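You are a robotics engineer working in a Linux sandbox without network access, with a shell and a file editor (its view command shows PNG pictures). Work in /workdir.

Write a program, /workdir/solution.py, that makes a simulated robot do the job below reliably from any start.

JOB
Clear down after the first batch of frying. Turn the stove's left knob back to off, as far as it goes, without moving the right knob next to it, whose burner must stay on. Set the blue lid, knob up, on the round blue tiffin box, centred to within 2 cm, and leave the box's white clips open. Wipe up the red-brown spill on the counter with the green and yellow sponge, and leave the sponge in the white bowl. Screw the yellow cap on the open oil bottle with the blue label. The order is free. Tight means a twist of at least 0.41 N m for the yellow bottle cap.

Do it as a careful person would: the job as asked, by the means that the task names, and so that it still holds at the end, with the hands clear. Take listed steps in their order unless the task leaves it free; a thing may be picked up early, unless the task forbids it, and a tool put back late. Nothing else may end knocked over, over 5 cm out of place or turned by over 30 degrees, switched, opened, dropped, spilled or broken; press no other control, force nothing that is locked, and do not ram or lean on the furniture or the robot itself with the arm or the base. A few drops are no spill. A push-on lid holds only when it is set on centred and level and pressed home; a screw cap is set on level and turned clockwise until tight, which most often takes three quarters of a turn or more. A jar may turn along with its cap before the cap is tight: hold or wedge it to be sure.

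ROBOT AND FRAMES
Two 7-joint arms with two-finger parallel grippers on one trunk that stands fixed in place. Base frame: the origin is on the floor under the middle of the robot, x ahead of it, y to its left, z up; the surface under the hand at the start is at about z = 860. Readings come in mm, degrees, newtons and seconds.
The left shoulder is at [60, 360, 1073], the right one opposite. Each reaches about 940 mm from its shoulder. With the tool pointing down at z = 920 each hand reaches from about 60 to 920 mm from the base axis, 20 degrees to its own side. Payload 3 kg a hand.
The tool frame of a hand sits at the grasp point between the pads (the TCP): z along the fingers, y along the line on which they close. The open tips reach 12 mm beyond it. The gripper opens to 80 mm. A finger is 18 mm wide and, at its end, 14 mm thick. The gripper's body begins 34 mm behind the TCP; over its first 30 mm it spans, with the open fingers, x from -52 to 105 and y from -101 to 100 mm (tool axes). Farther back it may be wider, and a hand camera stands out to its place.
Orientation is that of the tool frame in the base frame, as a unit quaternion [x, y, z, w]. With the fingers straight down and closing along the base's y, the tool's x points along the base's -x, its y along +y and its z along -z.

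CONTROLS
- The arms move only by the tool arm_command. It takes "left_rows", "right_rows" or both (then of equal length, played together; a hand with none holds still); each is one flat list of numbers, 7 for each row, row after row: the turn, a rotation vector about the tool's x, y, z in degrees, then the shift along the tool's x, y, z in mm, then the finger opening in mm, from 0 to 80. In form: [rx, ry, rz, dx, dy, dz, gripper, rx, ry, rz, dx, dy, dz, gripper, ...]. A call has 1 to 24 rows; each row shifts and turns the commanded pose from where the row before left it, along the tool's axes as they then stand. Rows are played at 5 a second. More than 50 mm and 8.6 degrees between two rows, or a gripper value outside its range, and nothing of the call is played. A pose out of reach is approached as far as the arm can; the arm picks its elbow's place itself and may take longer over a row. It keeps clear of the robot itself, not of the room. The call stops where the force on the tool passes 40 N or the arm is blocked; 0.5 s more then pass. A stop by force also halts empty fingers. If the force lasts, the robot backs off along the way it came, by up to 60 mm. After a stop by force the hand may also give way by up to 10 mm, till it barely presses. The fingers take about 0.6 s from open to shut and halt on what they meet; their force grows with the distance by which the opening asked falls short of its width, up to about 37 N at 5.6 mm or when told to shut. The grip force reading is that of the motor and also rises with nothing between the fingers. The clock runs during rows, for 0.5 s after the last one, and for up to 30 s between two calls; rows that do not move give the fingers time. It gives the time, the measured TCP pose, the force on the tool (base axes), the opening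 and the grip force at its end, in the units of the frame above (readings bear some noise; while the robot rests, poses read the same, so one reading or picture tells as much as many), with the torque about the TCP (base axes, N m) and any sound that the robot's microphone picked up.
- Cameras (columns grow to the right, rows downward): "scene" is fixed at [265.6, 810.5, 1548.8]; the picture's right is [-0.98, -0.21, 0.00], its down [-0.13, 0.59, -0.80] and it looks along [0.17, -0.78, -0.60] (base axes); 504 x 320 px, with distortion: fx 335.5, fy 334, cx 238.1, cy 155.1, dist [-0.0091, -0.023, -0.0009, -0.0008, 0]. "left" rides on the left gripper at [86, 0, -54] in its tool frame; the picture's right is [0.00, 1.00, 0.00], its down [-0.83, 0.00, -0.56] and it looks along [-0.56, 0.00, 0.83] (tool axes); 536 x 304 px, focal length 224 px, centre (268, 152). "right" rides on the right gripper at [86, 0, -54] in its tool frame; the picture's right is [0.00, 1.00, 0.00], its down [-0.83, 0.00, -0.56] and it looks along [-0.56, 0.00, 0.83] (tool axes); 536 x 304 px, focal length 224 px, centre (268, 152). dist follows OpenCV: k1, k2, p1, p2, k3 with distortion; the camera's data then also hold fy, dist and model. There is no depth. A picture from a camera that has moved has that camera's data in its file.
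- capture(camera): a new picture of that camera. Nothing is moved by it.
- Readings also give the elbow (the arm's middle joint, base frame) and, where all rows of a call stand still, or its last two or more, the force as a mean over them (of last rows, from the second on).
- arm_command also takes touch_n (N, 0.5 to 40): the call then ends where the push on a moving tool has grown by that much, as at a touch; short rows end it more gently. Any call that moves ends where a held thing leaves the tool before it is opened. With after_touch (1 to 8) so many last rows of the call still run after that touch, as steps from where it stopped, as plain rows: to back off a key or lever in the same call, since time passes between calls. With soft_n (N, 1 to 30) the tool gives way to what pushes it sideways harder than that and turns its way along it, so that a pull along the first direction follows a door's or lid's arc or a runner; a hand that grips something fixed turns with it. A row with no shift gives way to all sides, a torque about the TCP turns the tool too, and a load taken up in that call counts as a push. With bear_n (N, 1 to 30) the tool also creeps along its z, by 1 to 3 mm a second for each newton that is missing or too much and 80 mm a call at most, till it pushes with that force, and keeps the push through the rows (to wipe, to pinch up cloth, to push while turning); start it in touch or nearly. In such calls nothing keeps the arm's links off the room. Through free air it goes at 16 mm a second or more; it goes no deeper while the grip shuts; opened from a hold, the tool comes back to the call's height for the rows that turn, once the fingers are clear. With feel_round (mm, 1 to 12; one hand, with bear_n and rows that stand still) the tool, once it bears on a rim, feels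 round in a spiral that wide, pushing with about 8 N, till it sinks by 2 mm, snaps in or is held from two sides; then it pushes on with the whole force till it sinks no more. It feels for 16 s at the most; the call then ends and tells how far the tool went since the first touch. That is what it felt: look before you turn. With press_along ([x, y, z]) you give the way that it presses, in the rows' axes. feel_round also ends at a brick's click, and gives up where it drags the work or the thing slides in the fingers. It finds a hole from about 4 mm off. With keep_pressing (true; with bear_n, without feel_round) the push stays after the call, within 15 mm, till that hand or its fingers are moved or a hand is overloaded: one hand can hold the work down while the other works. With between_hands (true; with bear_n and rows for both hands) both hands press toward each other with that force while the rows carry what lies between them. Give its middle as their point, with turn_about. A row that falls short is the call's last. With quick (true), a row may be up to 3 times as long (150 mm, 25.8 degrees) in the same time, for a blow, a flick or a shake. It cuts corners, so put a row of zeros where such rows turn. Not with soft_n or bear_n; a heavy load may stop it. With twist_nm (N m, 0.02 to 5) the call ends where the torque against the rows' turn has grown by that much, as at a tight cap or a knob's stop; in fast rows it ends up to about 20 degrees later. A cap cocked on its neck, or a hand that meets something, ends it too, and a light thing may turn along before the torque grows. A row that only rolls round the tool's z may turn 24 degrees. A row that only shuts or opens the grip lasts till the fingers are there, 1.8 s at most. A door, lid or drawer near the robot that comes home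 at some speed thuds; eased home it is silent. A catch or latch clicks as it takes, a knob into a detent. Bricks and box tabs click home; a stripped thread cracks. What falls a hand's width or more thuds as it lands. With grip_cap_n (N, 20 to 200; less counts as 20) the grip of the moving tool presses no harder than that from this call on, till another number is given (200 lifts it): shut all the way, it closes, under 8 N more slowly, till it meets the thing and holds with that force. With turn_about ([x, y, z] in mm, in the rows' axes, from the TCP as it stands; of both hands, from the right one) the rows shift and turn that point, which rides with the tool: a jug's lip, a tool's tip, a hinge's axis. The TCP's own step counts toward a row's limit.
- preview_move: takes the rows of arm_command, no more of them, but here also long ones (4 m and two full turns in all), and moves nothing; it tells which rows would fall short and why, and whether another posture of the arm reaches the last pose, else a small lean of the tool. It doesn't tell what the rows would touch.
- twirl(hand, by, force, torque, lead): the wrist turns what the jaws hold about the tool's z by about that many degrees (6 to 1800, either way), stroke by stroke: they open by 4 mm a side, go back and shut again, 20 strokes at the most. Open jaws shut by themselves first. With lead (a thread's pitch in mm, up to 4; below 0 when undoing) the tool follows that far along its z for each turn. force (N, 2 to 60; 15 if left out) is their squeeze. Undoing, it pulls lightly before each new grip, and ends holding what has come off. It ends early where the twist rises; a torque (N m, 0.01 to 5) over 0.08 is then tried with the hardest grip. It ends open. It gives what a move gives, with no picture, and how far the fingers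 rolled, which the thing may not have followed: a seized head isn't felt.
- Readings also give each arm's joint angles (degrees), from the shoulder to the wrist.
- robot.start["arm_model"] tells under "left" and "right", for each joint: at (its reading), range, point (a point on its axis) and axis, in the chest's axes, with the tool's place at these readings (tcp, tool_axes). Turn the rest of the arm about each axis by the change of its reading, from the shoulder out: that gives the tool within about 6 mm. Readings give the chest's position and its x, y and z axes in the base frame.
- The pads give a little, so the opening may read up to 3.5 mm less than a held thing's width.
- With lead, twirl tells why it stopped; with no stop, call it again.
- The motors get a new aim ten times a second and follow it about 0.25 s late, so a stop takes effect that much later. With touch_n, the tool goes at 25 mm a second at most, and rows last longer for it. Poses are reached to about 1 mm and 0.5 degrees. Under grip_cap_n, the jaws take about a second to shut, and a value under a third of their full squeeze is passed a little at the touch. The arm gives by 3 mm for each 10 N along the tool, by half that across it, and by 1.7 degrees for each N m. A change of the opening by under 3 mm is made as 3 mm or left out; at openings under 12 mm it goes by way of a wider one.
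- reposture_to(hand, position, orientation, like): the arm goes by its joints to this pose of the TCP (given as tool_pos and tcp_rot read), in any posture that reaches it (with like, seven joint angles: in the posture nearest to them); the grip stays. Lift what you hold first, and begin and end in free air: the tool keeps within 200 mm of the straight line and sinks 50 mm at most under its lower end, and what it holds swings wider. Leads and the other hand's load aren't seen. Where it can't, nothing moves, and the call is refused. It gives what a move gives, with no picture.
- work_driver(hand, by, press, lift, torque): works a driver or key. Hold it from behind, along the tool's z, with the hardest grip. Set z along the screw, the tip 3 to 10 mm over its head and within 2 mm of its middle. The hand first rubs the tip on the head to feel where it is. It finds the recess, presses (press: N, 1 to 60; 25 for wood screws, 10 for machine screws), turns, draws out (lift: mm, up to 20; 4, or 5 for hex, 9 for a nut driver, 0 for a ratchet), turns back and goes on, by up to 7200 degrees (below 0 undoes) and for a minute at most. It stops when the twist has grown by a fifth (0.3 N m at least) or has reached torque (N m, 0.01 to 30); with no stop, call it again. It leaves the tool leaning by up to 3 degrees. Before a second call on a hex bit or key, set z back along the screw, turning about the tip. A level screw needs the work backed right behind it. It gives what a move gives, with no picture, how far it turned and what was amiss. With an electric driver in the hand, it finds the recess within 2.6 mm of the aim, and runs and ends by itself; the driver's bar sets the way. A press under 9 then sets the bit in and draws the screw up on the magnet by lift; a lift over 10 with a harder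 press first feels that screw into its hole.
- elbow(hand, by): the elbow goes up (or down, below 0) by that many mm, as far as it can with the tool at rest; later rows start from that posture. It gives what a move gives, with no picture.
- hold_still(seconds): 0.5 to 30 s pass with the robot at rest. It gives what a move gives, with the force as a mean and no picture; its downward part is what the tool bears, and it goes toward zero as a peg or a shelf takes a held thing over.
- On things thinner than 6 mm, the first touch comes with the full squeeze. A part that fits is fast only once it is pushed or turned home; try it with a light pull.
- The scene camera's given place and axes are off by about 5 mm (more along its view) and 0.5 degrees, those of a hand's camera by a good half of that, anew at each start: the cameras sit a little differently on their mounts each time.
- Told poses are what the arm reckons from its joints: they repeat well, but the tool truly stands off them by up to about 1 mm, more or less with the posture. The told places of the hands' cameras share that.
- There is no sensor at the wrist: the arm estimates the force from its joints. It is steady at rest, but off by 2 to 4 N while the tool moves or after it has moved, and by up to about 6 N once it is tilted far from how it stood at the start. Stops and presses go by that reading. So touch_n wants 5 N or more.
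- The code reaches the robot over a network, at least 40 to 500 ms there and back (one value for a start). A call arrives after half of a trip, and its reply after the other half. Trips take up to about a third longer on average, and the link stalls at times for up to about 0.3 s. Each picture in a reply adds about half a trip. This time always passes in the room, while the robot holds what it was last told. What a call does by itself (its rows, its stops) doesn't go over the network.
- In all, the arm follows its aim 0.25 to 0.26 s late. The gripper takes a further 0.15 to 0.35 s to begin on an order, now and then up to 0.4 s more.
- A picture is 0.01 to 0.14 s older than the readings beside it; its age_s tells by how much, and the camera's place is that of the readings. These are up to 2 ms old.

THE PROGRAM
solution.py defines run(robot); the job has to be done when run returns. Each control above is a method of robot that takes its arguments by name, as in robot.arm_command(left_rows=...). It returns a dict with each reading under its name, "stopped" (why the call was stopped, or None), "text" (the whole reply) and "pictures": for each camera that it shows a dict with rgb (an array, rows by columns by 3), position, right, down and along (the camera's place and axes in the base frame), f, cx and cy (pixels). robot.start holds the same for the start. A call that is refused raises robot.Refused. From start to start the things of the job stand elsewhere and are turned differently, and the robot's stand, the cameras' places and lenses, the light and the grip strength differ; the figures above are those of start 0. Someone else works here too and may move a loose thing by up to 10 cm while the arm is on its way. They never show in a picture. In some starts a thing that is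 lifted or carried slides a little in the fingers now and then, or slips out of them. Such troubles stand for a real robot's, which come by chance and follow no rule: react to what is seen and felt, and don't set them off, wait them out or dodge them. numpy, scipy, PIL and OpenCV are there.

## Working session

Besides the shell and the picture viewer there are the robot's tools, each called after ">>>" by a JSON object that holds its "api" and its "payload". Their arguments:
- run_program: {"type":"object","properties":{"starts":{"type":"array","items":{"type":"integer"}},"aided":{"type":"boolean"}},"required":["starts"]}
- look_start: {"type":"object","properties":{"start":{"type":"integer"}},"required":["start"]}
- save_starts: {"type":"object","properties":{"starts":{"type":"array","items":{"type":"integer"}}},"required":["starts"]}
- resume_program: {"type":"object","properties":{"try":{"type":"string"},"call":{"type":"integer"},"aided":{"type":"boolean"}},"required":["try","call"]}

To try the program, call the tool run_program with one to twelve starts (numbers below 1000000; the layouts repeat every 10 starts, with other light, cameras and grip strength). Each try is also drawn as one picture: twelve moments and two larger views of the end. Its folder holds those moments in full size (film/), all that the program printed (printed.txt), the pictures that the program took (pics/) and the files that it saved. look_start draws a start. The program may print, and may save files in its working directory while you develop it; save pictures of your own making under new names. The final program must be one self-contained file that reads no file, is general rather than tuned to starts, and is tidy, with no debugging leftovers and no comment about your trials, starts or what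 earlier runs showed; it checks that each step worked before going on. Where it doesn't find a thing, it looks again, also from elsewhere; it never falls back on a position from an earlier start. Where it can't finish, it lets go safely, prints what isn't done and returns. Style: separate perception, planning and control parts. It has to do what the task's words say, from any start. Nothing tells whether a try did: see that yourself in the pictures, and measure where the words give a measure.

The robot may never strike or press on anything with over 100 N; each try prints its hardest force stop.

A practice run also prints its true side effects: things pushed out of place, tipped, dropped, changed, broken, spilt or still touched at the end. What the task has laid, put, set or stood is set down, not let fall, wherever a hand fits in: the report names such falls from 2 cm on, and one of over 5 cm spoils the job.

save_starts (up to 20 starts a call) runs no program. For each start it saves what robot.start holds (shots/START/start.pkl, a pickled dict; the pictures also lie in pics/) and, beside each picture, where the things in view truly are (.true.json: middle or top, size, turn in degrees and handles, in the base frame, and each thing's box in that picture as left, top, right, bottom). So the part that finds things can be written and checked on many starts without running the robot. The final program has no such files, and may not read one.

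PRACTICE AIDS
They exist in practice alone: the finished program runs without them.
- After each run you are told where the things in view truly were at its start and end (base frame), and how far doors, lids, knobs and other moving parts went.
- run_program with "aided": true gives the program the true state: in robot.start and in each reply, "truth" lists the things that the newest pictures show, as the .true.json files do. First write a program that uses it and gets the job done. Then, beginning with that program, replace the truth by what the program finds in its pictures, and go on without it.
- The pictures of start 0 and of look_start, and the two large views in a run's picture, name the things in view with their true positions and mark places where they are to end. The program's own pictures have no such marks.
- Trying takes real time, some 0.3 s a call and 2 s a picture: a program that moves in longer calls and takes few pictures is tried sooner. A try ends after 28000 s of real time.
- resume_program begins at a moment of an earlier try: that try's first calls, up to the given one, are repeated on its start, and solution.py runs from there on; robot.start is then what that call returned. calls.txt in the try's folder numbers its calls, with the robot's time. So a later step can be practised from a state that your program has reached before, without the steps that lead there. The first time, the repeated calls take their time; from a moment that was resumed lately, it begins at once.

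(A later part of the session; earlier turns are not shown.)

```bash
cd /workdir && ls -d runs/*/ | wc -l; grep -H "Trying to\|NOT DONE\|Traceback" runs/0{3,4,5}*/printed.txt | sed 's/runs\///; s/\/printed.txt//' | cut -c1-160; cat dev/lint.py | head -40; ls dev
```

```text
156
032_start4:Trying to set the lid on the box: the lid slipped out of the left hand.
033_start204:Trying to set the lid on the box: the lid slipped out of the left hand.
033_start204:Trying to set the lid on the box: the lid slipped out of the left hand.
033_start208:Trying to screw the cap on the oil bottle: the cap could not be closed in on.
033_start208:Trying to screw the cap on the oil bottle: the cap could not be closed in on.
033_start208:Trying to screw the cap on the oil bottle: the cap could not be closed in on.
033_start208:Trying to screw the cap on the oil bottle: the cap could not be closed in on.
033_start208:Trying to screw the cap on the oil bottle: the cap could not be closed in on.
033_start208:Trying to screw the cap on the oil bottle: the cap could not be closed in on.
033_start208:Trying to screw the cap on the oil bottle: the cap could not be closed in on.
033_start208:NOT DONE: screw the cap on the oil bottle.
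042_start300:Trying to set the lid on the box: the lid slipped out of the left hand.
042_start300:Trying to set the lid on the box: the lid is not to be seen.
042_start300:Trying to set the lid on the box: the lid is not to be seen.
042_start300:NOT DONE: set the lid on the box.
042_start301:Trying to set the lid on the box: the lid slipped out of the left hand.
042_start301:Trying to set the lid on the box: the lid could not be closed in on.
042_start301:Trying to set the lid on the box: the lid could not be closed in on.
042_start301:NOT DONE: set the lid on the box.
042_start302:Trying to set the lid on the box: the lid slipped out of the left hand.
042_start303:Trying to set the lid on the box: the lid slipped out of the left hand.
042_start303:Trying to set the lid on the box: the lid is not to be seen.
042_start303:Trying to set the lid on the box: the lid is not to be seen.
042_start303:NOT DONE: set the lid on the box.
042_start304:Trying to set the lid on the box: the lid slipped out of the left hand.
042_start305:Trying to set the lid on the box: the lid slipped out of the left hand.
042_start306:Trying to set the lid on the box: the lid slipped out of the left hand.
042_start306:Trying to set the lid on the box: reposture_to was refused: it found no way there; nothing moved.
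042_start306:Trying to set the lid on the box: reposture_to was refused: it found no way there; nothing moved.
042_start306:NOT DONE: set the lid on the box.
042_start307:Trying to set the lid on the box: the lid slipped out of the left hand.
046_start306:Trying to set the lid on the box: the lid slipped out of the left hand.
046_start320:Trying to set the lid on the box: the lid slipped out of the left hand.
046_start320:Trying to set the lid on the box: the lid is not to be seen.
046_start320:Trying to set the lid on the box: the lid is not to be seen.
046_start320:Trying to set the lid on the box: the lid is not to be seen.
046_start320:NOT DONE: set the lid on the box.
046_start321:Trying to set the lid on the box: the lid slipped out of the left hand.
046_start322:Trying to set the lid on the box: the lid slipped out of the left hand.
046_start323:Trying to set the lid on the box: the lid slipped out of the left hand.
046_start323:Trying to set the lid on the box: the lid is not to be seen.
046_start323:Trying to set the lid on the box: the lid is not to be seen.
046_start323:Trying to set the lid on the box: the lid is not to be seen.
046_start323:NOT DONE: set the lid on the box.
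046_start324:Trying to set the lid on the box: the lid slipped out of the left hand.
046_start325:Trying to set the lid on the box: the lid slipped out of the left hand.
046_start326:Trying to set the lid on the box: the lid slipped out of the left hand.
046_start327:Trying to set the lid on the box: the lid slipped out of the left hand.
046_start328:Trying to set the lid on the box: the lid slipped out of the left hand.
046_start329:Trying to set the lid on the box: the lid slipped out of the left hand.
047_start407:Trying to set the lid on the box: the lid slipped out of the left hand.
049_start301:Traceback (most recent call last):
049_start308:Trying to wipe up the spill: the right hand was stopped short: stopped in row 5 (right hand): the arm was blocked (forearm on something outside); t
049_start308:Trying to wipe up the spill: the right hand was stopped short: stopped in row 5 (right hand): the arm was blocked (forearm on something outside); t
049_start308:Trying to wipe up the spill: the right hand was stopped short: stopped in row 5 (right hand): the arm was blocked (forearm on something outside); t
049_start308:Trying to wipe up the spill: the right hand was stopped short: stopped in row 5 (right hand): the arm was blocked (forearm on something outside); t
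049_start308:Trying to wipe up the spill: the right hand was stopped short: stopped in row 5 (right hand): the arm was blocked (forearm on something outside); t
049_start308:Trying to wipe up the spill: the right hand was stopped short: stopped in row 5 (right hand): the arm was blocked (forearm on something outside); t
049_start308:Trying to wipe up the spill: the right hand was stopped short: stopped in row 5 (right hand): the arm was blocked (forearm on something outside); t
049_start308:NOT DONE: wipe up the spill.
051_start309:Trying to wipe up the spill: stains are left on the counter.
051_start309:Trying to wipe up the spill: stains are left on the counter.
052_start501:Trying to screw the cap on the oil bottle: the cap slipped out of the left hand.
import ast,re,sys,builtins,symtable
src=open('/workdir/solution.py').read(); tree=ast.parse(src)
names=set()
for n in ast.walk(tree):
    if isinstance(n,(ast.FunctionDef,ast.ClassDef)): names.add(n.name)
for n in tree.body:
    if isinstance(n,ast.Assign):
        for t in n.targets:
            for x in ast.walk(t):
                if isinstance(x,ast.Name): names.add(x.id)
    if isinstance(n,(ast.Import,ast.ImportFrom)):
        for a in n.names: names.add(a.asname or a.name)
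for k in sorted(names):
    if len(re.findall(r'\b'+k+r'\b',src))<2 and k not in('run',): print('unused',k)
# undefined globals, unused locals
top=symtable.symtable(src,'s','exec'); G={s.get_name() for s in top.get_symbols() if s.is_assigned() or s.is_imported() or s.is_namespace()}
def walk(t):
    for s in t.get_symbols():
        if s.is_global() and s.is_referenced() and s.get_name() not in G and not hasattr(builtins,s.get_name()): print('undefined',s.get_name(),'in',t.get_name())
    for c in t.get_children(): walk(c)
walk(top)
for f in ast.walk(tree):
    if isinstance(f,ast.FunctionDef):
        loads={x.id for x in ast.walk(f) if isinstance(x,ast.Name) and isinstance(x.ctx,ast.Load)}
        stores={x.id for x in ast.walk(f) if isinstance(x,ast.Name) and isinstance(x.ctx,ast.Store)}|{a.arg for a in f.args.args}
        for k in stores-loads-{'_','self'}: print('unused local',k,'in',f.name)
attrs={x.attr for x in ast.walk(tree) if isinstance(x,ast.Attribute) and isinstance(x.ctx,ast.Store)}
used={x.attr for x in ast.walk(tree) if isinstance(x,ast.Attribute) and isinstance(x.ctx,ast.Load)}
print('attrs never read',attrs-used)
for i,l in enumerate(src.split('\n'),1):
    if len(l)>125: print('long',i,len(l))
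a.png
b.png
base.py
build.sh
cal1.py
cal2.py
cal3.py
cal4.py
cal_017.pkl
cal_018_start1.pkl
cols.py
ctl0.py
data.py
e1.py
e2.py
e3.py
e4.py
end0.png
end1.png
exp.sh
exp_block.py
exp_knob.py
exp_pose.py
exp_wipe.py
f2.py
fake.py
geo.py
hands.png
hold_explore.py
hook.py
k2.py
k3.py
k3_0.pk
k3_100.pk
kin.py
knob_opt.py
lg.sh
lib.py
lint.py
m.py
m10.py
m2.py
m3.py
m4.py
m5.py
m6.py
m7.py
m8.py
m9.py
mk.sh
mock.py
mont.py
mounts.pk
o1.txt
o2.txt
rooms.pk
rs.py
scenes0.png
scenes1.png
sub.py
summ.py
t1.py
t10.py
t11.py
t12.py
t13.py
t14.py
t15.py
t16.py
t17.py
t18.py
t19.py
t2.py
t20.py
t21.py
t22.py
t23.py
t24.py
t25.py
t26.py
t3.py
t30.py
t4.py
t5.py
t6.py
t7.py
t8.py
t9.py
topview.py
wipetest.sh
```

```bash
cd /workdir && cat runs/049_start301/printed.txt | tail -20; echo; cat runs/051_start309/printed.txt; diff <(sed '/development hook/,$d' runs/051_start309/solution.py) solution_052.py | head -60; sed -n '/_MODEL = /,$p' runs/051_start309/solution.py | tail -n +2 | head -70
```

```text
Done: calibrate the hand cameras.
layout 1 bottle
Traceback (most recent call last):
  File "solution.py", line 1951, in run
    try: _run(robot)
         ~~~~^^^^^^^
  File "solution.py", line 1855, in run
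    step(worker)
    ~~~~^^^^^^^^
  File "solution.py", line 1942, in g
    try: f(w)
         ~^^^
  File "solution.py", line 1986, in _harder
    to = next(p for p in c if P.has_room(b._replace(p=p)) and m(p) <= 0 and P.slider(w.arms, b, p, 0))
StopIteration

calls 38 cpu 102

Done: calibrate the hand cameras.
layout 9 bottle
bottle [451. -48. 861.] -> [430.  20. 861.]
  slide bottle [451. -48. 861.] [430.  20. 861.]
Done: make it harder.
Done: turn the left knob off.
  picked left sponge False [  34.  -12.   -0.  157.   44.   36. -111.] [371. 112. 927.]
  picked left sponge True [ 35. -13.   2. 157.   0.  36. -42.] [372. 127. 929.]
Trying to wipe up the spill: stains are left on the counter.
  slide bottle [430.  20. 861.] [430. -20. 861.]
  slide bottle [432. -17. 861.] [472. -17. 861.]
  picked left sponge True [ 38. -16.   2. 160.   1.  36.  -6.] [350. 126. 929.]
Trying to wipe up the spill: stains are left on the counter.
  slide bottle [472. -17. 861.] [452. -52. 861.]
  picked left sponge True [ 33.  -3.   1. 146.   0.  37. -40.] [434. 105. 930.]
Done: wipe up the spill.
  picked right sponge True [ 52.  19.   2. 115.  -1.  46. -50.] [415. 125. 929.]
Done: leave the sponge in the bowl.
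  picked right cap True [ 46.  -6.   6. 152.   1.  35. 101.] [320. -29. 920.]
Done: screw the cap on the oil bottle.
  slide bottle [451. -53. 861.] [430.  20. 861.]
Done: put back what was in the way.
  picked left lid False [ 19. -18.   2. 160.   1.  38.  20.] [403. 228. 937.]
Done: set the lid on the box.
calls 457 cpu 685
1864,1865d1863
< 
< 
# experiment: make the layout harder first
def _harder(w):
    global SWIVELS
    w.survey(); sc, P = w.scene, w.planner
    box = w.locate('box'); off = round((w.locate('cap').p[1] + 130) / 50) * 50
    lay = min(_BOXES, key=lambda l: distance(_BOXES[l], box.p[:2])); mode = _MODES[lay]; print('layout', lay, mode)
    if 'box' in mode:
        knob = np.array([944, 5 + off, 906.])
        c = [at((x, y + off), sc.counter) for x in (760, 720, 680) for y in (110, 140, 170)]
        to = next(p for p in c if P.has_room(box._replace(p=p)) and merit_of(P.supposing(box._replace(p=p)).knob(w.arms[0], knob)[0]) < 0 and P.slider(w.arms, box, p, 0))
        print('box', box.p.round(), '->', to.round()); w.slide('box', to)
    if 'bottle' in mode:
        b = w.locate('bottle'); st = np.array([np.array([498., -21 + off]) + r * heading(a) * (27, 38) for a in range(0, 360, 12) for r in (.3, .6, .8, 1)])
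        c = [at((x, y + off), sc.counter) for x in (430, 450, 410, 470) for y in (-80, -100, -120)]
        def m(p):
            S = P.supposing(b._replace(p=p)); return min(margin_of([S.wipe(a, st) for a in w.arms], LEAST_WIPING_MERIT), margin_of([S.grasp(a, sc.things['sponge']) for a in w.arms], LEAST_GRASP_MERIT))
        to = next(p for p in c if P.has_room(b._replace(p=p)) and m(p) <= 0 and P.slider(w.arms, b, p, 0))
        print('bottle', b.p.round(), '->', to.round()); w.slide('bottle', to)
    if 'elbow' in mode:
        SWIVELS = (-30, 30, -15, 15, 0, -50, 50)
    if 'right' in mode:
        g = Planner.grasp
        Planner.grasp = lambda s, arm, thing, *a, **k: None if thing.name == 'bottle' and arm.hand == 'left' else g(s, arm, thing, *a, **k)
_sl = Worker.slide
def _sl2(self, name, to):
    print('  slide', name, self.scene.things[name].p.round(), to.round()); _sl(self, name, to)
Worker.slide = _sl2
_pk = Worker.pick
def _pk2(self, arm, name, upright):
    _pk(self, arm, name, upright); print('  picked', arm.hand, name, upright, arm.joints.round(), arm.pose.p.round())
Worker.pick = _pk2
_BOXES = {0:(626,216),1:(570,243),2:(762,283),3:(730,315),4:(568,132),5:(668,266),6:(515,253),7:(599,272),8:(658,301),9:(428,489)}
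_MODES = {0:'box', 2:'box', 1:'bottle', 8:'bottle', 5:'elbow', 7:'right', 3:'elbow right', 4:'bottle', 6:'right', 9:'bottle'}
STEPS[1:1] = [('make it harder', _harder)]
```

```bash
cd /workdir && cat src/*.py > solution.py && cmp solution.py solution_052.py && python dev/lint.py && grep -n "open(\|pickle\|truth\|aided" solution.py
```

```text
attrs never read set()
1277:    def ease_open(self, opening):
1552:        arm.ease_open(GRIPS[name].wide)
1790:    holder.ease_open(GRIPS["bottle"].wide)
```

>>> {"api": "run_program", "payload": {"starts": [600,601,602,603,604,605,606,607,608,609,610,611]}}

```text
start 600: the program ran to its end; ended at 476 s after 203 calls; force stops 0; side effects: none; picture: runs/056_start600/film.png
truly, at the start (base frame, mm): left stove knob middle [934.0, 5.0, 906.0], turned to 90.0 degrees (shut 0.0, open 170.0); tiffin lid middle [325.0, 308.0, 879.0], turned 164.0 degrees; blue tiffin box middle [626.0, 216.0, 903.0], turned -175.0 degrees; sponge middle [319.0, 7.0, 876.0]; mixing bowl top [385.0, -388.0, 868.0], turned -125.0 degrees; blue oil bottle middle [406.0, -117.0, 961.0], turned -8.0 degrees; right stove knob middle [934.0, -85.0, 906.0], turned to 90.0 degrees (shut 0.0, open 170.0); side tiffin clip middle [528.0, 200.0, 906.0], turned to 100.0 degrees (shut 0.0, open 100.0); front tiffin clip middle [667.0, 307.0, 906.0], turned to 100.0 degrees (shut 0.0, open 100.0); back tiffin clip middle [694.0, 144.0, 906.0], turned to 100.0 degrees (shut 0.0, open 100.0); kadai pan middle [674.0, -240.0, 908.0], turned -90.0 degrees
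truly, at the end (base frame, mm): left stove knob middle [934.0, 5.0, 906.0], turned to -0.0 degrees (shut 0.0, open 170.0); tiffin lid middle [627.0, 215.0, 960.0], turned 164.0 degrees; blue tiffin box middle [626.0, 216.0, 903.0], turned -175.0 degrees; sponge middle [385.0, -387.0, 900.0]; mixing bowl top [385.0, -388.0, 868.0], turned -125.0 degrees; blue oil bottle middle [407.0, -118.0, 961.0], turned -15.0 degrees; right stove knob middle [934.0, -85.0, 906.0], turned to 90.0 degrees (shut 0.0, open 170.0); yellow bottle cap middle [407.0, -118.0, 1057.0], turned -165.0 degrees; cereal bowl middle [385.0, -388.0, 894.0], turned -125.0 degrees; side tiffin clip middle [528.0, 200.0, 906.0], turned to 100.0 degrees (shut 0.0, open 100.0)
truly, parts that move: left stove knob turns from 0 (shut) to 170 (open) degrees: 90 at the start, -0 to 90 on the way, -0 at the end; right stove knob turns from 0 (shut) to 170 (open) degrees: 90 at the start, 90 to 90 on the way, 90 at the end; side tiffin clip turns from 0 (shut) to 100 (open) degrees: 100 at the start, 100 to 100 on the way, 100 at the end; front tiffin clip turns from 0 (shut) to 100 (open) degrees: 100 at the start, 100 to 100 on the way, 100 at the end; back tiffin clip turns from 0 (shut) to 100 (open) degrees: 100 at the start, 100 to 100 on the way, 100 at the end; left counter cupboard door turns from 0 (shut) to 108 (open) degrees: 0 at the start, 0 to 0 on the way, 0 at the end; top counter unit drawer slides from 0 (shut) to 475 (open) mm: 0 at the start, 0 to 0 on the way, 0 at the end; second counter unit drawer slides from 0 (shut) to 475 (open) mm: 0 at the start, 0 to 0 on the way, 0 at the end
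Done: calibrate the hand cameras.
Done: turn the left knob off.
Done: wipe up the spill.
Done: leave the sponge in the bowl.
Done: screw the cap on the oil bottle.
Done: put back what was in the way.
Done: set the lid on the box.

start 601: the program ran to its end; ended at 471 s after 210 calls; force stops 0; side effects: none; picture: runs/056_start601/film.png
truly, at the start (base frame, mm): left stove knob middle [934.0, 55.0, 906.0], turned to 90.0 degrees (shut 0.0, open 170.0); tiffin lid middle [320.0, 211.0, 879.0], turned 171.0 degrees; blue tiffin box middle [570.0, 243.0, 903.0], turned 57.0 degrees; sponge middle [318.0, 76.0, 876.0]; mixing bowl top [396.0, -414.0, 868.0], turned 163.0 degrees; blue oil bottle middle [314.0, -173.0, 961.0], turned 41.0 degrees; right stove knob middle [934.0, -35.0, 906.0], turned to 90.0 degrees (shut 0.0, open 170.0); back tiffin clip middle [471.0, 235.0, 906.0], turned to 100.0 degrees (shut 0.0, open 100.0); front tiffin clip middle [615.0, 154.0, 906.0], turned to 100.0 degrees (shut 0.0, open 100.0); kadai pan middle [674.0, -190.0, 908.0], turned -90.0 degrees; side tiffin clip middle [619.0, 330.0, 906.0], turned to 100.0 degrees (shut 0.0, open 100.0); mustard cup middle [602.0, -351.0, 885.0], turned -90.0 degrees; cumin cup middle [562.0, -400.0, 885.0], turned -90.0 degrees; coriander cup middle [663.0, -361.0, 885.0], turned -90.0 degrees; chilli cup middle [624.0, -409.0, 885.0], turned -90.0 degrees; salt jar lid middle [879.0, -206.0, 967.0], turned -90.0 degrees
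truly, at the end (base frame, mm): left stove knob middle [934.0, 55.0, 906.0], turned to -0.0 degrees (shut 0.0, open 170.0); tiffin lid middle [572.0, 242.0, 960.0], turned 170.0 degrees; blue tiffin box middle [570.0, 243.0, 903.0], turned 57.0 degrees; sponge middle [397.0, -414.0, 900.0]; mixing bowl top [396.0, -414.0, 868.0], turned 163.0 degrees; blue oil bottle middle [314.0, -172.0, 961.0], turned 44.0 degrees; right stove knob middle [934.0, -35.0, 906.0], turned to 90.0 degrees (shut 0.0, open 170.0); yellow bottle cap middle [314.0, -172.0, 1057.0], turned -53.0 degrees; back tiffin clip middle [471.0, 235.0, 906.0], turned to 100.0 degrees (shut 0.0, open 100.0); cereal bowl middle [396.0, -414.0, 894.0], turned 163.0 degrees
truly, parts that move: left stove knob turns from 0 (shut) to 170 (open) degrees: 90 at the start, -0 to 90 on the way, -0 at the end; right stove knob turns from 0 (shut) to 170 (open) degrees: 90 at the start, 90 to 90 on the way, 90 at the end; back tiffin clip turns from 0 (shut) to 100 (open) degrees: 100 at the start, 100 to 100 on the way, 100 at the end; front tiffin clip turns from 0 (shut) to 100 (open) degrees: 100 at the start, 100 to 100 on the way, 100 at the end; side tiffin clip turns from 0 (shut) to 100 (open) degrees: 100 at the start, 100 to 100 on the way, 100 at the end; left counter cupboard door turns from 0 (shut) to 108 (open) degrees: 0 at the start, 0 to 0 on the way, 0 at the end; top counter unit drawer slides from 0 (shut) to 475 (open) mm: 0 at the start, 0 to 0 on the way, 0 at the end
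Done: calibrate the hand cameras.
Done: turn the left knob off.
Done: wipe up the spill.
Done: leave the sponge in the bowl.
Done: screw the cap on the oil bottle.
Done: put back what was in the way.
Done: set the lid on the box.

start 602: the program ran to its end; ended at 452 s after 201 calls; force stops 0; side effects: none; picture: runs/056_start602/film.png
truly, at the start (base frame, mm): left stove knob middle [934.0, 105.0, 906.0], turned to 90.0 degrees (shut 0.0, open 170.0); tiffin lid middle [455.0, 273.0, 879.0], turned -45.0 degrees; blue tiffin box middle [762.0, 283.0, 903.0], turned 23.0 degrees; sponge middle [387.0, 59.0, 876.0]; blue oil bottle middle [436.0, -71.0, 961.0], turned 99.0 degrees; right stove knob middle [934.0, 15.0, 906.0], turned to 90.0 degrees (shut 0.0, open 170.0); back tiffin clip middle [675.0, 331.0, 906.0], turned to 100.0 degrees (shut 0.0, open 100.0); front tiffin clip middle [750.0, 184.0, 906.0], turned to 100.0 degrees (shut 0.0, open 100.0); spice spoon middle [687.0, -381.0, 907.0], turned -110.0 degrees; mustard cup middle [602.0, -301.0, 885.0], turned -90.0 degrees; red bottle cap middle [754.0, -534.0, 1017.0], turned -90.0 degrees; coriander cup middle [663.0, -311.0, 885.0], turned -90.0 degrees; chilli cup middle [624.0, -359.0, 885.0], turned -90.0 degrees; cumin cup middle [562.0, -350.0, 885.0], turned -90.0 degrees; kadai pan middle [674.0, -140.0, 908.0], turned -90.0 degrees; round spice box middle [624.0, -359.0, 890.0], turned -90.0 degrees
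truly, at the end (base frame, mm): left stove knob middle [934.0, 105.0, 906.0], turned to -0.0 degrees (shut 0.0, open 170.0); tiffin lid middle [763.0, 283.0, 960.0], turned -45.0 degrees; blue tiffin box middle [762.0, 283.0, 903.0], turned 23.0 degrees; sponge middle [344.0, -337.0, 901.0]; mixing bowl top [345.0, -338.0, 868.0], turned 9.0 degrees; blue oil bottle middle [435.0, -71.0, 961.0], turned 102.0 degrees; right stove knob middle [934.0, 15.0, 906.0], turned to 90.0 degrees (shut 0.0, open 170.0); yellow bottle cap middle [435.0, -71.0, 1057.0], turned -84.0 degrees; cereal bowl middle [345.0, -338.0, 894.0], turned 9.0 degrees
truly, parts that move: left stove knob turns from 0 (shut) to 170 (open) degrees: 90 at the start, -0 to 90 on the way, -0 at the end; right stove knob turns from 0 (shut) to 170 (open) degrees: 90 at the start, 90 to 90 on the way, 90 at the end; back tiffin clip turns from 0 (shut) to 100 (open) degrees: 100 at the start, 100 to 100 on the way, 100 at the end; front tiffin clip turns from 0 (shut) to 100 (open) degrees: 100 at the start, 100 to 100 on the way, 100 at the end; side tiffin clip turns from 0 (shut) to 100 (open) degrees: 100 at the start, 100 to 100 on the way, 100 at the end; left counter cupboard door turns from 0 (shut) to 108 (open) degrees: 0 at the start, 0 to 0 on the way, 0 at the end
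Done: calibrate the hand cameras.
Done: turn the left knob off.
Done: wipe up the spill.
Done: leave the sponge in the bowl.
Done: screw the cap on the oil bottle.
Done: put back what was in the way.
Done: set the lid on the box.

start 603: the program ran to its end; ended at 364 s after 181 calls; force stops 0; side effects: none; picture: runs/056_start603/film.png
truly, at the start (base frame, mm): left stove knob middle [934.0, 105.0, 906.0], turned to 90.0 degrees (shut 0.0, open 170.0); tiffin lid middle [386.0, 390.0, 879.0], turned 142.0 degrees; blue tiffin box middle [730.0, 315.0, 903.0], turned 83.0 degrees; sponge middle [362.0, 72.0, 876.0]; mixing bowl top [410.0, -331.0, 868.0], turned 5.0 degrees; blue oil bottle middle [412.0, -147.0, 961.0], turned -31.0 degrees; right stove knob middle [934.0, 15.0, 906.0], turned to 90.0 degrees (shut 0.0, open 170.0); back tiffin clip middle [645.0, 264.0, 906.0], turned to 100.0 degrees (shut 0.0, open 100.0); side tiffin clip middle [735.0, 414.0, 906.0], turned to 100.0 degrees (shut 0.0, open 100.0); front tiffin clip middle [809.0, 255.0, 906.0], turned to 100.0 degrees (shut 0.0, open 100.0); semolina plate middle [665.0, 530.0, 873.0], turned -90.0 degrees; cereal bowl middle [410.0, -331.0, 894.0], turned 5.0 degrees; lime middle [850.0, 460.0, 883.0], turned -90.0 degrees; mustard cup middle [602.0, -301.0, 885.0], turned -90.0 degrees; kadai pan middle [674.0, -140.0, 908.0], turned -90.0 degrees
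truly, at the end (base frame, mm): left stove knob middle [934.0, 105.0, 906.0], turned to -0.0 degrees (shut 0.0, open 170.0); tiffin lid middle [732.0, 314.0, 960.0], turned 142.0 degrees; blue tiffin box middle [730.0, 315.0, 903.0], turned 83.0 degrees; sponge middle [410.0, -330.0, 900.0]; mixing bowl top [410.0, -331.0, 868.0], turned 5.0 degrees; blue oil bottle middle [413.0, -149.0, 961.0], turned -38.0 degrees; right stove knob middle [934.0, 15.0, 906.0], turned to 90.0 degrees (shut 0.0, open 170.0); yellow bottle cap middle [413.0, -149.0, 1057.0], turned -88.0 degrees; cereal bowl middle [410.0, -331.0, 894.0], turned 5.0 degrees
truly, parts that move: left stove knob turns from 0 (shut) to 170 (open) degrees: 90 at the start, -0 to 90 on the way, -0 at the end; right stove knob turns from 0 (shut) to 170 (open) degrees: 90 at the start, 90 to 90 on the way, 90 at the end; back tiffin clip turns from 0 (shut) to 100 (open) degrees: 100 at the start, 100 to 100 on the way, 100 at the end; side tiffin clip turns from 0 (shut) to 100 (open) degrees: 100 at the start, 100 to 100 on the way, 100 at the end; front tiffin clip turns from 0 (shut) to 100 (open) degrees: 100 at the start, 100 to 100 on the way, 100 at the end; left counter cupboard door turns from 0 (shut) to 108 (open) degrees: 0 at the start, 0 to 0 on the way, 0 at the end
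Done: calibrate the hand cameras.
Done: turn the left knob off.
Done: wipe up the spill.
Done: leave the sponge in the bowl.
Done: screw the cap on the oil bottle.
Done: put back what was in the way.
Done: set the lid on the box.

start 604: the program ran to its end; ended at 452 s after 207 calls; force stops 0; side effects: none; picture: runs/056_start604/film.png
truly, at the start (base frame, mm): left stove knob middle [934.0, 5.0, 906.0], turned to 90.0 degrees (shut 0.0, open 170.0); tiffin lid middle [349.0, 285.0, 879.0], turned -93.0 degrees; blue tiffin box middle [568.0, 132.0, 903.0], turned -3.0 degrees; sponge middle [275.0, 72.0, 876.0]; mixing bowl top [397.0, -372.0, 868.0], turned 93.0 degrees; blue oil bottle middle [454.0, -218.0, 961.0], turned -115.0 degrees; right stove knob middle [934.0, -85.0, 906.0], turned to 90.0 degrees (shut 0.0, open 170.0); back tiffin clip middle [512.0, 214.0, 906.0], turned to 100.0 degrees (shut 0.0, open 100.0); front tiffin clip middle [513.0, 49.0, 906.0], turned to 100.0 degrees (shut 0.0, open 100.0); side tiffin clip middle [668.0, 133.0, 906.0], turned to 100.0 degrees (shut 0.0, open 100.0); semolina plate middle [665.0, 430.0, 873.0], turned -90.0 degrees; kadai pan middle [674.0, -240.0, 908.0], turned -90.0 degrees; cereal bowl middle [397.0, -372.0, 894.0], turned 93.0 degrees
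truly, at the end (base frame, mm): left stove knob middle [934.0, 5.0, 906.0], turned to -0.0 degrees (shut 0.0, open 170.0); tiffin lid middle [570.0, 132.0, 960.0], turned -88.0 degrees; blue tiffin box middle [568.0, 132.0, 903.0], turned -3.0 degrees; sponge middle [397.0, -371.0, 900.0]; mixing bowl top [397.0, -372.0, 868.0], turned 93.0 degrees; blue oil bottle middle [455.0, -216.0, 961.0], turned -120.0 degrees; right stove knob middle [934.0, -85.0, 906.0], turned to 90.0 degrees (shut 0.0, open 170.0); yellow bottle cap middle [455.0, -216.0, 1057.0], turned -82.0 degrees; cereal bowl middle [397.0, -372.0, 894.0], turned 93.0 degrees; back tiffin clip middle [512.0, 214.0, 906.0], turned to 100.0 degrees (shut 0.0, open 100.0)
truly, parts that move: left stove knob turns from 0 (shut) to 170 (open) degrees: 90 at the start, -0 to 90 on the way, -0 at the end; right stove knob turns from 0 (shut) to 170 (open) degrees: 90 at the start, 90 to 90 on the way, 90 at the end; back tiffin clip turns from 0 (shut) to 100 (open) degrees: 100 at the start, 100 to 100 on the way, 100 at the end; front tiffin clip turns from 0 (shut) to 100 (open) degrees: 100 at the start, 100 to 100 on the way, 100 at the end; side tiffin clip turns from 0 (shut) to 100 (open) degrees: 100 at the start, 100 to 100 on the way, 100 at the end; left counter cupboard door turns from 0 (shut) to 108 (open) degrees: 0 at the start, 0 to 0 on the way, 0 at the end; top counter unit drawer slides from 0 (shut) to 475 (open) mm: 0 at the start, 0 to 0 on the way, 0 at the end
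Done: calibrate the hand cameras.
Done: turn the left knob off.
Done: wipe up the spill.
Done: leave the sponge in the bowl.
Done: screw the cap on the oil bottle.
Done: put back what was in the way.
Done: set the lid on the box.

start 605: the program ran to its end; ended at 477 s after 203 calls; force stops 0; side effects: none; picture: runs/056_start605/film.png
truly, at the start (base frame, mm): left stove knob middle [934.0, 55.0, 906.0], turned to 90.0 degrees (shut 0.0, open 170.0); tiffin lid middle [309.0, 357.0, 879.0], turned 19.0 degrees; blue tiffin box middle [668.0, 266.0, 903.0], turned -76.0 degrees; sponge middle [365.0, 98.0, 876.0]; mixing bowl top [317.0, -397.0, 868.0], turned -38.0 degrees; blue oil bottle middle [314.0, -169.0, 961.0], turned -83.0 degrees; right stove knob middle [934.0, -35.0, 906.0], turned to 90.0 degrees (shut 0.0, open 170.0); kadai pan middle [674.0, -190.0, 908.0], turned -90.0 degrees; front tiffin clip middle [572.0, 294.0, 906.0], turned to 100.0 degrees (shut 0.0, open 100.0); mustard cup middle [602.0, -351.0, 885.0], turned -90.0 degrees; yellow bottle cap middle [320.0, -80.0, 868.0], turned -90.0 degrees; side tiffin clip middle [698.0, 171.0, 906.0], turned to 100.0 degrees (shut 0.0, open 100.0); back tiffin clip middle [730.0, 344.0, 906.0], turned to 100.0 degrees (shut 0.0, open 100.0); cumin cup middle [562.0, -400.0, 885.0], turned -90.0 degrees; coriander cup middle [663.0, -361.0, 885.0], turned -90.0 degrees; blue work mat middle [734.0, -133.0, 861.0], turned -90.0 degrees
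truly, at the end (base frame, mm): left stove knob middle [934.0, 55.0, 906.0], turned to -0.0 degrees (shut 0.0, open 170.0); tiffin lid middle [670.0, 265.0, 960.0], turned 19.0 degrees; blue tiffin box middle [668.0, 266.0, 903.0], turned -76.0 degrees; sponge middle [316.0, -396.0, 900.0]; mixing bowl top [317.0, -397.0, 868.0], turned -38.0 degrees; blue oil bottle middle [314.0, -166.0, 961.0], turned -77.0 degrees; right stove knob middle [934.0, -35.0, 906.0], turned to 90.0 degrees (shut 0.0, open 170.0); yellow bottle cap middle [314.0, -166.0, 1057.0], turned -81.0 degrees; cereal bowl middle [317.0, -397.0, 894.0], turned -38.0 degrees; front tiffin clip middle [572.0, 294.0, 906.0], turned to 100.0 degrees (shut 0.0, open 100.0)
truly, parts that move: left stove knob turns from 0 (shut) to 170 (open) degrees: 90 at the start, -0 to 90 on the way, -0 at the end; right stove knob turns from 0 (shut) to 170 (open) degrees: 90 at the start, 90 to 90 on the way, 90 at the end; front tiffin clip turns from 0 (shut) to 100 (open) degrees: 100 at the start, 100 to 100 on the way, 100 at the end; side tiffin clip turns from 0 (shut) to 100 (open) degrees: 100 at the start, 100 to 100 on the way, 100 at the end; back tiffin clip turns from 0 (shut) to 100 (open) degrees: 100 at the start, 100 to 100 on the way, 100 at the end; left counter cupboard door turns from 0 (shut) to 108 (open) degrees: 0 at the start, 0 to 0 on the way, 0 at the end; top counter unit drawer slides from 0 (shut) to 475 (open) mm: 0 at the start, 0 to 0 on the way, 0 at the end
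Done: calibrate the hand cameras.
Done: turn the left knob off.
Done: wipe up the spill.
Done: leave the sponge in the bowl.
Done: screw the cap on the oil bottle.
Done: put back what was in the way.
Done: set the lid on the box.

start 606: the program ran to its end; ended at 431 s after 212 calls; force stops 0; side effects: none; picture: runs/056_start606/film.png
truly, at the start (base frame, mm): left stove knob middle [934.0, 105.0, 906.0], turned to 90.0 degrees (shut 0.0, open 170.0); tiffin lid middle [314.0, 291.0, 879.0], turned -148.0 degrees; blue tiffin box middle [515.0, 253.0, 903.0], turned 20.0 degrees; sponge middle [320.0, 96.0, 876.0]; blue oil bottle middle [475.0, -112.0, 961.0], turned -87.0 degrees; right stove knob middle [934.0, 15.0, 906.0], turned to 90.0 degrees (shut 0.0, open 170.0); front tiffin clip middle [498.0, 155.0, 906.0], turned to 100.0 degrees (shut 0.0, open 100.0); kadai pan middle [674.0, -140.0, 908.0], turned -90.0 degrees; mustard cup middle [602.0, -301.0, 885.0], turned -90.0 degrees; back tiffin clip middle [430.0, 305.0, 906.0], turned to 100.0 degrees (shut 0.0, open 100.0); cumin cup middle [562.0, -350.0, 885.0], turned -90.0 degrees; side tiffin clip middle [606.0, 294.0, 906.0], turned to 100.0 degrees (shut 0.0, open 100.0); coriander cup middle [663.0, -311.0, 885.0], turned -90.0 degrees; chilli cup middle [624.0, -359.0, 885.0], turned -90.0 degrees; round spice box middle [624.0, -359.0, 890.0], turned -90.0 degrees; spice spoon middle [687.0, -381.0, 907.0], turned -110.0 degrees
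truly, at the end (base frame, mm): left stove knob middle [934.0, 105.0, 906.0], turned to -0.0 degrees (shut 0.0, open 170.0); tiffin lid middle [514.0, 252.0, 960.0], turned -148.0 degrees; blue tiffin box middle [515.0, 253.0, 903.0], turned 20.0 degrees; sponge middle [354.0, -354.0, 901.0]; mixing bowl top [353.0, -352.0, 868.0], turned -15.0 degrees; blue oil bottle middle [475.0, -112.0, 961.0], turned -86.0 degrees; right stove knob middle [934.0, 15.0, 906.0], turned to 90.0 degrees (shut 0.0, open 170.0); yellow bottle cap middle [475.0, -112.0, 1057.0], turned -84.0 degrees; back tiffin clip middle [430.0, 305.0, 906.0], turned to 100.0 degrees (shut 0.0, open 100.0); cereal bowl middle [353.0, -352.0, 894.0], turned -15.0 degrees; front tiffin clip middle [498.0, 155.0, 906.0], turned to 100.0 degrees (shut 0.0, open 100.0)
truly, parts that move: left stove knob turns from 0 (shut) to 170 (open) degrees: 90 at the start, -0 to 90 on the way, -0 at the end; right stove knob turns from 0 (shut) to 170 (open) degrees: 90 at the start, 90 to 90 on the way, 90 at the end; front tiffin clip turns from 0 (shut) to 100 (open) degrees: 100 at the start, 100 to 100 on the way, 100 at the end; back tiffin clip turns from 0 (shut) to 100 (open) degrees: 100 at the start, 100 to 100 on the way, 100 at the end; side tiffin clip turns from 0 (shut) to 100 (open) degrees: 100 at the start, 100 to 100 on the way, 100 at the end; left counter cupboard door turns from 0 (shut) to 108 (open) degrees: 0 at the start, 0 to 0 on the way, 0 at the end
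Done: calibrate the hand cameras.
Done: turn the left knob off.
Done: wipe up the spill.
Done: leave the sponge in the bowl.
Done: screw the cap on the oil bottle.
Done: put back what was in the way.
Done: set the lid on the box.

start 607: the program ran to its end; ended at 443 s after 210 calls; force stops 0; side effects: tiffin clip1 was changed; picture: runs/056_start607/film.png
truly, at the start (base frame, mm): left stove knob middle [934.0, 105.0, 906.0], turned to 90.0 degrees (shut 0.0, open 170.0); tiffin lid middle [385.0, 274.0, 879.0], turned 87.0 degrees; blue tiffin box middle [599.0, 272.0, 903.0], turned 19.0 degrees; sponge middle [311.0, 110.0, 876.0]; blue oil bottle middle [358.0, -104.0, 961.0], turned -94.0 degrees; right stove knob middle [934.0, 15.0, 906.0], turned to 90.0 degrees (shut 0.0, open 170.0); back tiffin clip middle [515.0, 326.0, 906.0], turned to 100.0 degrees (shut 0.0, open 100.0); front tiffin clip middle [580.0, 174.0, 906.0], turned to 100.0 degrees (shut 0.0, open 100.0); kadai pan middle [674.0, -140.0, 908.0], turned -90.0 degrees; side tiffin clip middle [691.0, 311.0, 906.0], turned to 100.0 degrees (shut 0.0, open 100.0); salt jar lid middle [879.0, -156.0, 967.0], turned -90.0 degrees; mustard cup middle [602.0, -301.0, 885.0], turned -90.0 degrees; coriander cup middle [663.0, -311.0, 885.0], turned -90.0 degrees; spice spoon middle [687.0, -381.0, 907.0], turned -110.0 degrees; cumin cup middle [562.0, -350.0, 885.0], turned -90.0 degrees; chilli cup middle [624.0, -359.0, 885.0], turned -90.0 degrees
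truly, at the end (base frame, mm): left stove knob middle [934.0, 105.0, 906.0], turned to -0.0 degrees (shut 0.0, open 170.0); tiffin lid middle [598.0, 272.0, 960.0], turned 90.0 degrees; blue tiffin box middle [599.0, 272.0, 903.0], turned 19.0 degrees; sponge middle [318.0, -315.0, 900.0]; mixing bowl top [318.0, -315.0, 868.0], turned -141.0 degrees; blue oil bottle middle [358.0, -100.0, 961.0], turned -105.0 degrees; right stove knob middle [934.0, 15.0, 906.0], turned to 90.0 degrees (shut 0.0, open 170.0); yellow bottle cap middle [358.0, -100.0, 1057.0], turned -103.0 degrees; back tiffin clip middle [522.0, 322.0, 932.0], turned to 40.8 degrees (shut 0.0, open 100.0); cereal bowl middle [318.0, -315.0, 894.0], turned -141.0 degrees
truly, parts that move: left stove knob turns from 0 (shut) to 170 (open) degrees: 90 at the start, -0 to 90 on the way, -0 at the end; right stove knob turns from 0 (shut) to 170 (open) degrees: 90 at the start, 90 to 90 on the way, 90 at the end; back tiffin clip turns from 0 (shut) to 100 (open) degrees: 100 at the start, 40.8 to 100 on the way, 40.8 at the end; front tiffin clip turns from 0 (shut) to 100 (open) degrees: 100 at the start, 100 to 100 on the way, 100 at the end; side tiffin clip turns from 0 (shut) to 100 (open) degrees: 100 at the start, 100 to 100 on the way, 100 at the end; left counter cupboard door turns from 0 (shut) to 108 (open) degrees: 0 at the start, 0 to 0 on the way, 0 at the end; second counter unit drawer slides from 0 (shut) to 475 (open) mm: 0 at the start, 0 to 0 on the way, 0 at the end
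Done: calibrate the hand cameras.
Done: turn the left knob off.
Done: wipe up the spill.
Done: leave the sponge in the bowl.
Done: screw the cap on the oil bottle.
Done: put back what was in the way.
Done: set the lid on the box.

start 608: the program ran to its end; ended at 545 s after 222 calls; force stops 0; side effects: none; picture: runs/056_start608/film.png
truly, at the start (base frame, mm): left stove knob middle [934.0, 105.0, 906.0], turned to 90.0 degrees (shut 0.0, open 170.0); tiffin lid middle [401.0, 318.0, 879.0], turned 81.0 degrees; blue tiffin box middle [658.0, 301.0, 903.0], turned -18.0 degrees; sponge middle [306.0, 165.0, 876.0]; mixing bowl top [416.0, -320.0, 868.0], turned 95.0 degrees; blue oil bottle middle [400.0, -71.0, 961.0], turned -170.0 degrees; right stove knob middle [934.0, 15.0, 906.0], turned to 90.0 degrees (shut 0.0, open 170.0); back tiffin clip middle [624.0, 395.0, 906.0], turned to 100.0 degrees (shut 0.0, open 100.0); front tiffin clip middle [584.0, 234.0, 906.0], turned to 100.0 degrees (shut 0.0, open 100.0); kadai pan middle [674.0, -140.0, 908.0], turned -90.0 degrees; yellow bottle cap middle [320.0, -30.0, 868.0], turned -90.0 degrees; side tiffin clip middle [755.0, 277.0, 906.0], turned to 100.0 degrees (shut 0.0, open 100.0); cereal bowl middle [416.0, -320.0, 894.0], turned 95.0 degrees
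truly, at the end (base frame, mm): left stove knob middle [934.0, 105.0, 906.0], turned to -0.0 degrees (shut 0.0, open 170.0); tiffin lid middle [660.0, 300.0, 960.0], turned 81.0 degrees; blue tiffin box middle [658.0, 301.0, 903.0], turned -18.0 degrees; sponge middle [416.0, -320.0, 900.0]; mixing bowl top [416.0, -320.0, 868.0], turned 95.0 degrees; blue oil bottle middle [400.0, -71.0, 961.0], turned -166.0 degrees; right stove knob middle [934.0, 15.0, 906.0], turned to 90.0 degrees (shut 0.0, open 170.0); yellow bottle cap middle [400.0, -71.0, 1057.0], turned -93.0 degrees; cereal bowl middle [416.0, -320.0, 894.0], turned 95.0 degrees; front tiffin clip middle [584.0, 234.0, 906.0], turned to 100.0 degrees (shut 0.0, open 100.0)
truly, parts that move: left stove knob turns from 0 (shut) to 170 (open) degrees: 90 at the start, -0 to 90 on the way, -0 at the end; right stove knob turns from 0 (shut) to 170 (open) degrees: 90 at the start, 90 to 90 on the way, 90 at the end; back tiffin clip turns from 0 (shut) to 100 (open) degrees: 100 at the start, 100 to 100 on the way, 100 at the end; front tiffin clip turns from 0 (shut) to 100 (open) degrees: 100 at the start, 100 to 100 on the way, 100 at the end; side tiffin clip turns from 0 (shut) to 100 (open) degrees: 100 at the start, 100 to 100 on the way, 100 at the end; left counter cupboard door turns from 0 (shut) to 108 (open) degrees: 0 at the start, 0 to 0 on the way, 0 at the end
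Done: calibrate the hand cameras.
Done: turn the left knob off.
Done: wipe up the spill.
Done: leave the sponge in the bowl.
Done: screw the cap on the oil bottle.
Done: put back what was in the way.
Done: set the lid on the box.

start 609: the program ran to its end; ended at 523 s after 220 calls; force stops 0; side effects: none; picture: runs/056_start609/film.png
truly, at the start (base frame, mm): left stove knob middle [934.0, 105.0, 906.0], turned to 90.0 degrees (shut 0.0, open 170.0); tiffin lid middle [441.0, 279.0, 879.0], turned -94.0 degrees; blue tiffin box middle [428.0, 489.0, 903.0], turned 39.0 degrees; sponge middle [364.0, 93.0, 876.0]; blue oil bottle middle [451.0, -49.0, 961.0], turned 92.0 degrees; right stove knob middle [934.0, 15.0, 906.0], turned to 90.0 degrees (shut 0.0, open 170.0); kadai pan middle [674.0, -140.0, 908.0], turned -90.0 degrees; salt jar lid middle [879.0, -156.0, 967.0], turned -90.0 degrees; mustard cup middle [602.0, -301.0, 885.0], turned -90.0 degrees; coriander cup middle [663.0, -311.0, 885.0], turned -90.0 degrees; blue work mat middle [734.0, -83.0, 861.0], turned -90.0 degrees; spice spoon middle [687.0, -381.0, 907.0], turned -110.0 degrees; cumin cup middle [562.0, -350.0, 885.0], turned -90.0 degrees; chilli cup middle [624.0, -359.0, 885.0], turned -90.0 degrees; round spice box middle [624.0, -359.0, 890.0], turned -90.0 degrees; white salt jar middle [879.0, -156.0, 917.0], turned -90.0 degrees
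truly, at the end (base frame, mm): left stove knob middle [934.0, 105.0, 906.0], turned to -0.0 degrees (shut 0.0, open 170.0); tiffin lid middle [429.0, 488.0, 960.0], turned -84.0 degrees; blue tiffin box middle [428.0, 489.0, 903.0], turned 39.0 degrees; sponge middle [330.0, -183.0, 900.0]; mixing bowl top [330.0, -183.0, 868.0], turned -83.0 degrees; blue oil bottle middle [451.0, -50.0, 961.0], turned 94.0 degrees; right stove knob middle [934.0, 15.0, 906.0], turned to 90.0 degrees (shut 0.0, open 170.0); yellow bottle cap middle [451.0, -50.0, 1057.0], turned -44.0 degrees; front tiffin clip middle [444.0, 391.0, 906.0], turned to 100.0 degrees (shut 0.0, open 100.0); cereal bowl middle [330.0, -183.0, 894.0], turned -83.0 degrees; back tiffin clip middle [331.0, 511.0, 906.0], turned to 100.0 degrees (shut 0.0, open 100.0)
truly, parts that move: left stove knob turns from 0 (shut) to 170 (open) degrees: 90 at the start, -0 to 90 on the way, -0 at the end; right stove knob turns from 0 (shut) to 170 (open) degrees: 90 at the start, 90 to 90 on the way, 90 at the end; front tiffin clip turns from 0 (shut) to 100 (open) degrees: 100 at the start, 100 to 100 on the way, 100 at the end; back tiffin clip turns from 0 (shut) to 100 (open) degrees: 100 at the start, 100 to 100 on the way, 100 at the end; side tiffin clip turns from 0 (shut) to 100 (open) degrees: 100 at the start, 100 to 100 on the way, 100 at the end; left counter cupboard door turns from 0 (shut) to 108 (open) degrees: 0 at the start, 0 to 0 on the way, 0 at the end; top counter unit drawer slides from 0 (shut) to 475 (open) mm: 0 at the start, 0 to 0 on the way, 0 at the end
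Done: calibrate the hand cameras.
Done: turn the left knob off.
Done: wipe up the spill.
Done: leave the sponge in the bowl.
Done: screw the cap on the oil bottle.
Done: put back what was in the way.
Done: set the lid on the box.

start 610: the program ran to its end; ended at 508 s after 217 calls; force stops 0; side effects: none; picture: runs/056_start610/film.png
truly, at the start (base frame, mm): left stove knob middle [934.0, 5.0, 906.0], turned to 90.0 degrees (shut 0.0, open 170.0); tiffin lid middle [325.0, 308.0, 879.0], turned 164.0 degrees; blue tiffin box middle [626.0, 216.0, 903.0], turned -175.0 degrees; sponge middle [319.0, 7.0, 876.0]; blue oil bottle middle [406.0, -117.0, 961.0], turned -8.0 degrees; right stove knob middle [934.0, -85.0, 906.0], turned to 90.0 degrees (shut 0.0, open 170.0); side tiffin clip middle [528.0, 200.0, 906.0], turned to 100.0 degrees (shut 0.0, open 100.0); front tiffin clip middle [667.0, 307.0, 906.0], turned to 100.0 degrees (shut 0.0, open 100.0); back tiffin clip middle [694.0, 144.0, 906.0], turned to 100.0 degrees (shut 0.0, open 100.0); kadai pan middle [674.0, -240.0, 908.0], turned -90.0 degrees; salt jar lid middle [879.0, -256.0, 967.0], turned -90.0 degrees; semolina plate middle [665.0, 430.0, 873.0], turned -90.0 degrees; mustard cup middle [602.0, -401.0, 885.0], turned -90.0 degrees; blue work mat middle [734.0, -183.0, 861.0], turned -90.0 degrees; coriander cup middle [663.0, -411.0, 885.0], turned -90.0 degrees
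truly, at the end (base frame, mm): left stove knob middle [934.0, 5.0, 906.0], turned to -0.0 degrees (shut 0.0, open 170.0); tiffin lid middle [626.0, 216.0, 960.0], turned 166.0 degrees; blue tiffin box middle [626.0, 216.0, 903.0], turned -175.0 degrees; sponge middle [384.0, -389.0, 900.0]; mixing bowl top [385.0, -388.0, 868.0], turned -125.0 degrees; blue oil bottle middle [408.0, -116.0, 961.0], turned -15.0 degrees; right stove knob middle [934.0, -85.0, 906.0], turned to 90.0 degrees (shut 0.0, open 170.0); yellow bottle cap middle [408.0, -116.0, 1057.0], turned -85.0 degrees; cereal bowl middle [385.0, -388.0, 894.0], turned -125.0 degrees; side tiffin clip middle [528.0, 200.0, 906.0], turned to 100.0 degrees (shut 0.0, open 100.0)
truly, parts that move: left stove knob turns from 0 (shut) to 170 (open) degrees: 90 at the start, -0 to 90 on the way, -0 at the end; right stove knob turns from 0 (shut) to 170 (open) degrees: 90 at the start, 90 to 90 on the way, 90 at the end; side tiffin clip turns from 0 (shut) to 100 (open) degrees: 100 at the start, 100 to 100 on the way, 100 at the end; front tiffin clip turns from 0 (shut) to 100 (open) degrees: 100 at the start, 100 to 100 on the way, 100 at the end; back tiffin clip turns from 0 (shut) to 100 (open) degrees: 100 at the start, 100 to 100 on the way, 100 at the end; left counter cupboard door turns from 0 (shut) to 108 (open) degrees: 0 at the start, 0 to 0 on the way, 0 at the end; top counter unit drawer slides from 0 (shut) to 475 (open) mm: 0 at the start, 0 to 0 on the way, 0 at the end
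Done: calibrate the hand cameras.
Done: turn the left knob off.
Done: wipe up the spill.
Done: leave the sponge in the bowl.
Done: screw the cap on the oil bottle.
Done: put back what was in the way.
Done: set the lid on the box.

start 611: the program ran to its end; ended at 503 s after 212 calls; force stops 0; side effects: none; picture: runs/056_start611/film.png
truly, at the start (base frame, mm): left stove knob middle [934.0, 55.0, 906.0], turned to 90.0 degrees (shut 0.0, open 170.0); tiffin lid middle [320.0, 211.0, 879.0], turned 171.0 degrees; blue tiffin box middle [570.0, 243.0, 903.0], turned 57.0 degrees; sponge middle [318.0, 76.0, 876.0]; mixing bowl top [396.0, -414.0, 868.0], turned 163.0 degrees; blue oil bottle middle [314.0, -173.0, 961.0], turned 41.0 degrees; right stove knob middle [934.0, -35.0, 906.0], turned to 90.0 degrees (shut 0.0, open 170.0); front tiffin clip middle [615.0, 154.0, 906.0], turned to 100.0 degrees (shut 0.0, open 100.0); side tiffin clip middle [619.0, 330.0, 906.0], turned to 100.0 degrees (shut 0.0, open 100.0); back tiffin clip middle [471.0, 235.0, 906.0], turned to 100.0 degrees (shut 0.0, open 100.0); kadai pan middle [674.0, -190.0, 908.0], turned -90.0 degrees; mustard cup middle [602.0, -351.0, 885.0], turned -90.0 degrees; spice spoon middle [687.0, -431.0, 907.0], turned -110.0 degrees; coriander cup middle [663.0, -361.0, 885.0], turned -90.0 degrees; cumin cup middle [562.0, -400.0, 885.0], turned -90.0 degrees; chilli cup middle [624.0, -409.0, 885.0], turned -90.0 degrees
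truly, at the end (base frame, mm): left stove knob middle [934.0, 55.0, 906.0], turned to -0.0 degrees (shut 0.0, open 170.0); tiffin lid middle [572.0, 243.0, 960.0], turned 171.0 degrees; blue tiffin box middle [570.0, 243.0, 903.0], turned 57.0 degrees; sponge middle [396.0, -414.0, 900.0]; mixing bowl top [396.0, -414.0, 868.0], turned 163.0 degrees; blue oil bottle middle [316.0, -174.0, 961.0], turned 45.0 degrees; right stove knob middle [934.0, -35.0, 906.0], turned to 90.0 degrees (shut 0.0, open 170.0); yellow bottle cap middle [316.0, -174.0, 1057.0], turned -83.0 degrees; back tiffin clip middle [471.0, 235.0, 906.0], turned to 100.0 degrees (shut 0.0, open 100.0); cereal bowl middle [396.0, -414.0, 894.0], turned 163.0 degrees
truly, parts that move: left stove knob turns from 0 (shut) to 170 (open) degrees: 90 at the start, -0 to 90 on the way, -0 at the end; right stove knob turns from 0 (shut) to 170 (open) degrees: 90 at the start, 90 to 90 on the way, 90 at the end; front tiffin clip turns from 0 (shut) to 100 (open) degrees: 100 at the start, 100 to 100 on the way, 100 at the end; side tiffin clip turns from 0 (shut) to 100 (open) degrees: 100 at the start, 100 to 100 on the way, 100 at the end; back tiffin clip turns from 0 (shut) to 100 (open) degrees: 100 at the start, 100 to 100 on the way, 100 at the end; left counter cupboard door turns from 0 (shut) to 108 (open) degrees: 0 at the start, 0 to 0 on the way, 0 at the end; top counter unit drawer slides from 0 (shut) to 475 (open) mm: 0 at the start, 0 to 0 on the way, 0 at the end
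Done: calibrate the hand cameras.
Done: turn the left knob off.
Done: wipe up the spill.
Done: leave the sponge in the bowl.
Done: screw the cap on the oil bottle.
Done: put back what was in the way.
Done: set the lid on the box.
```

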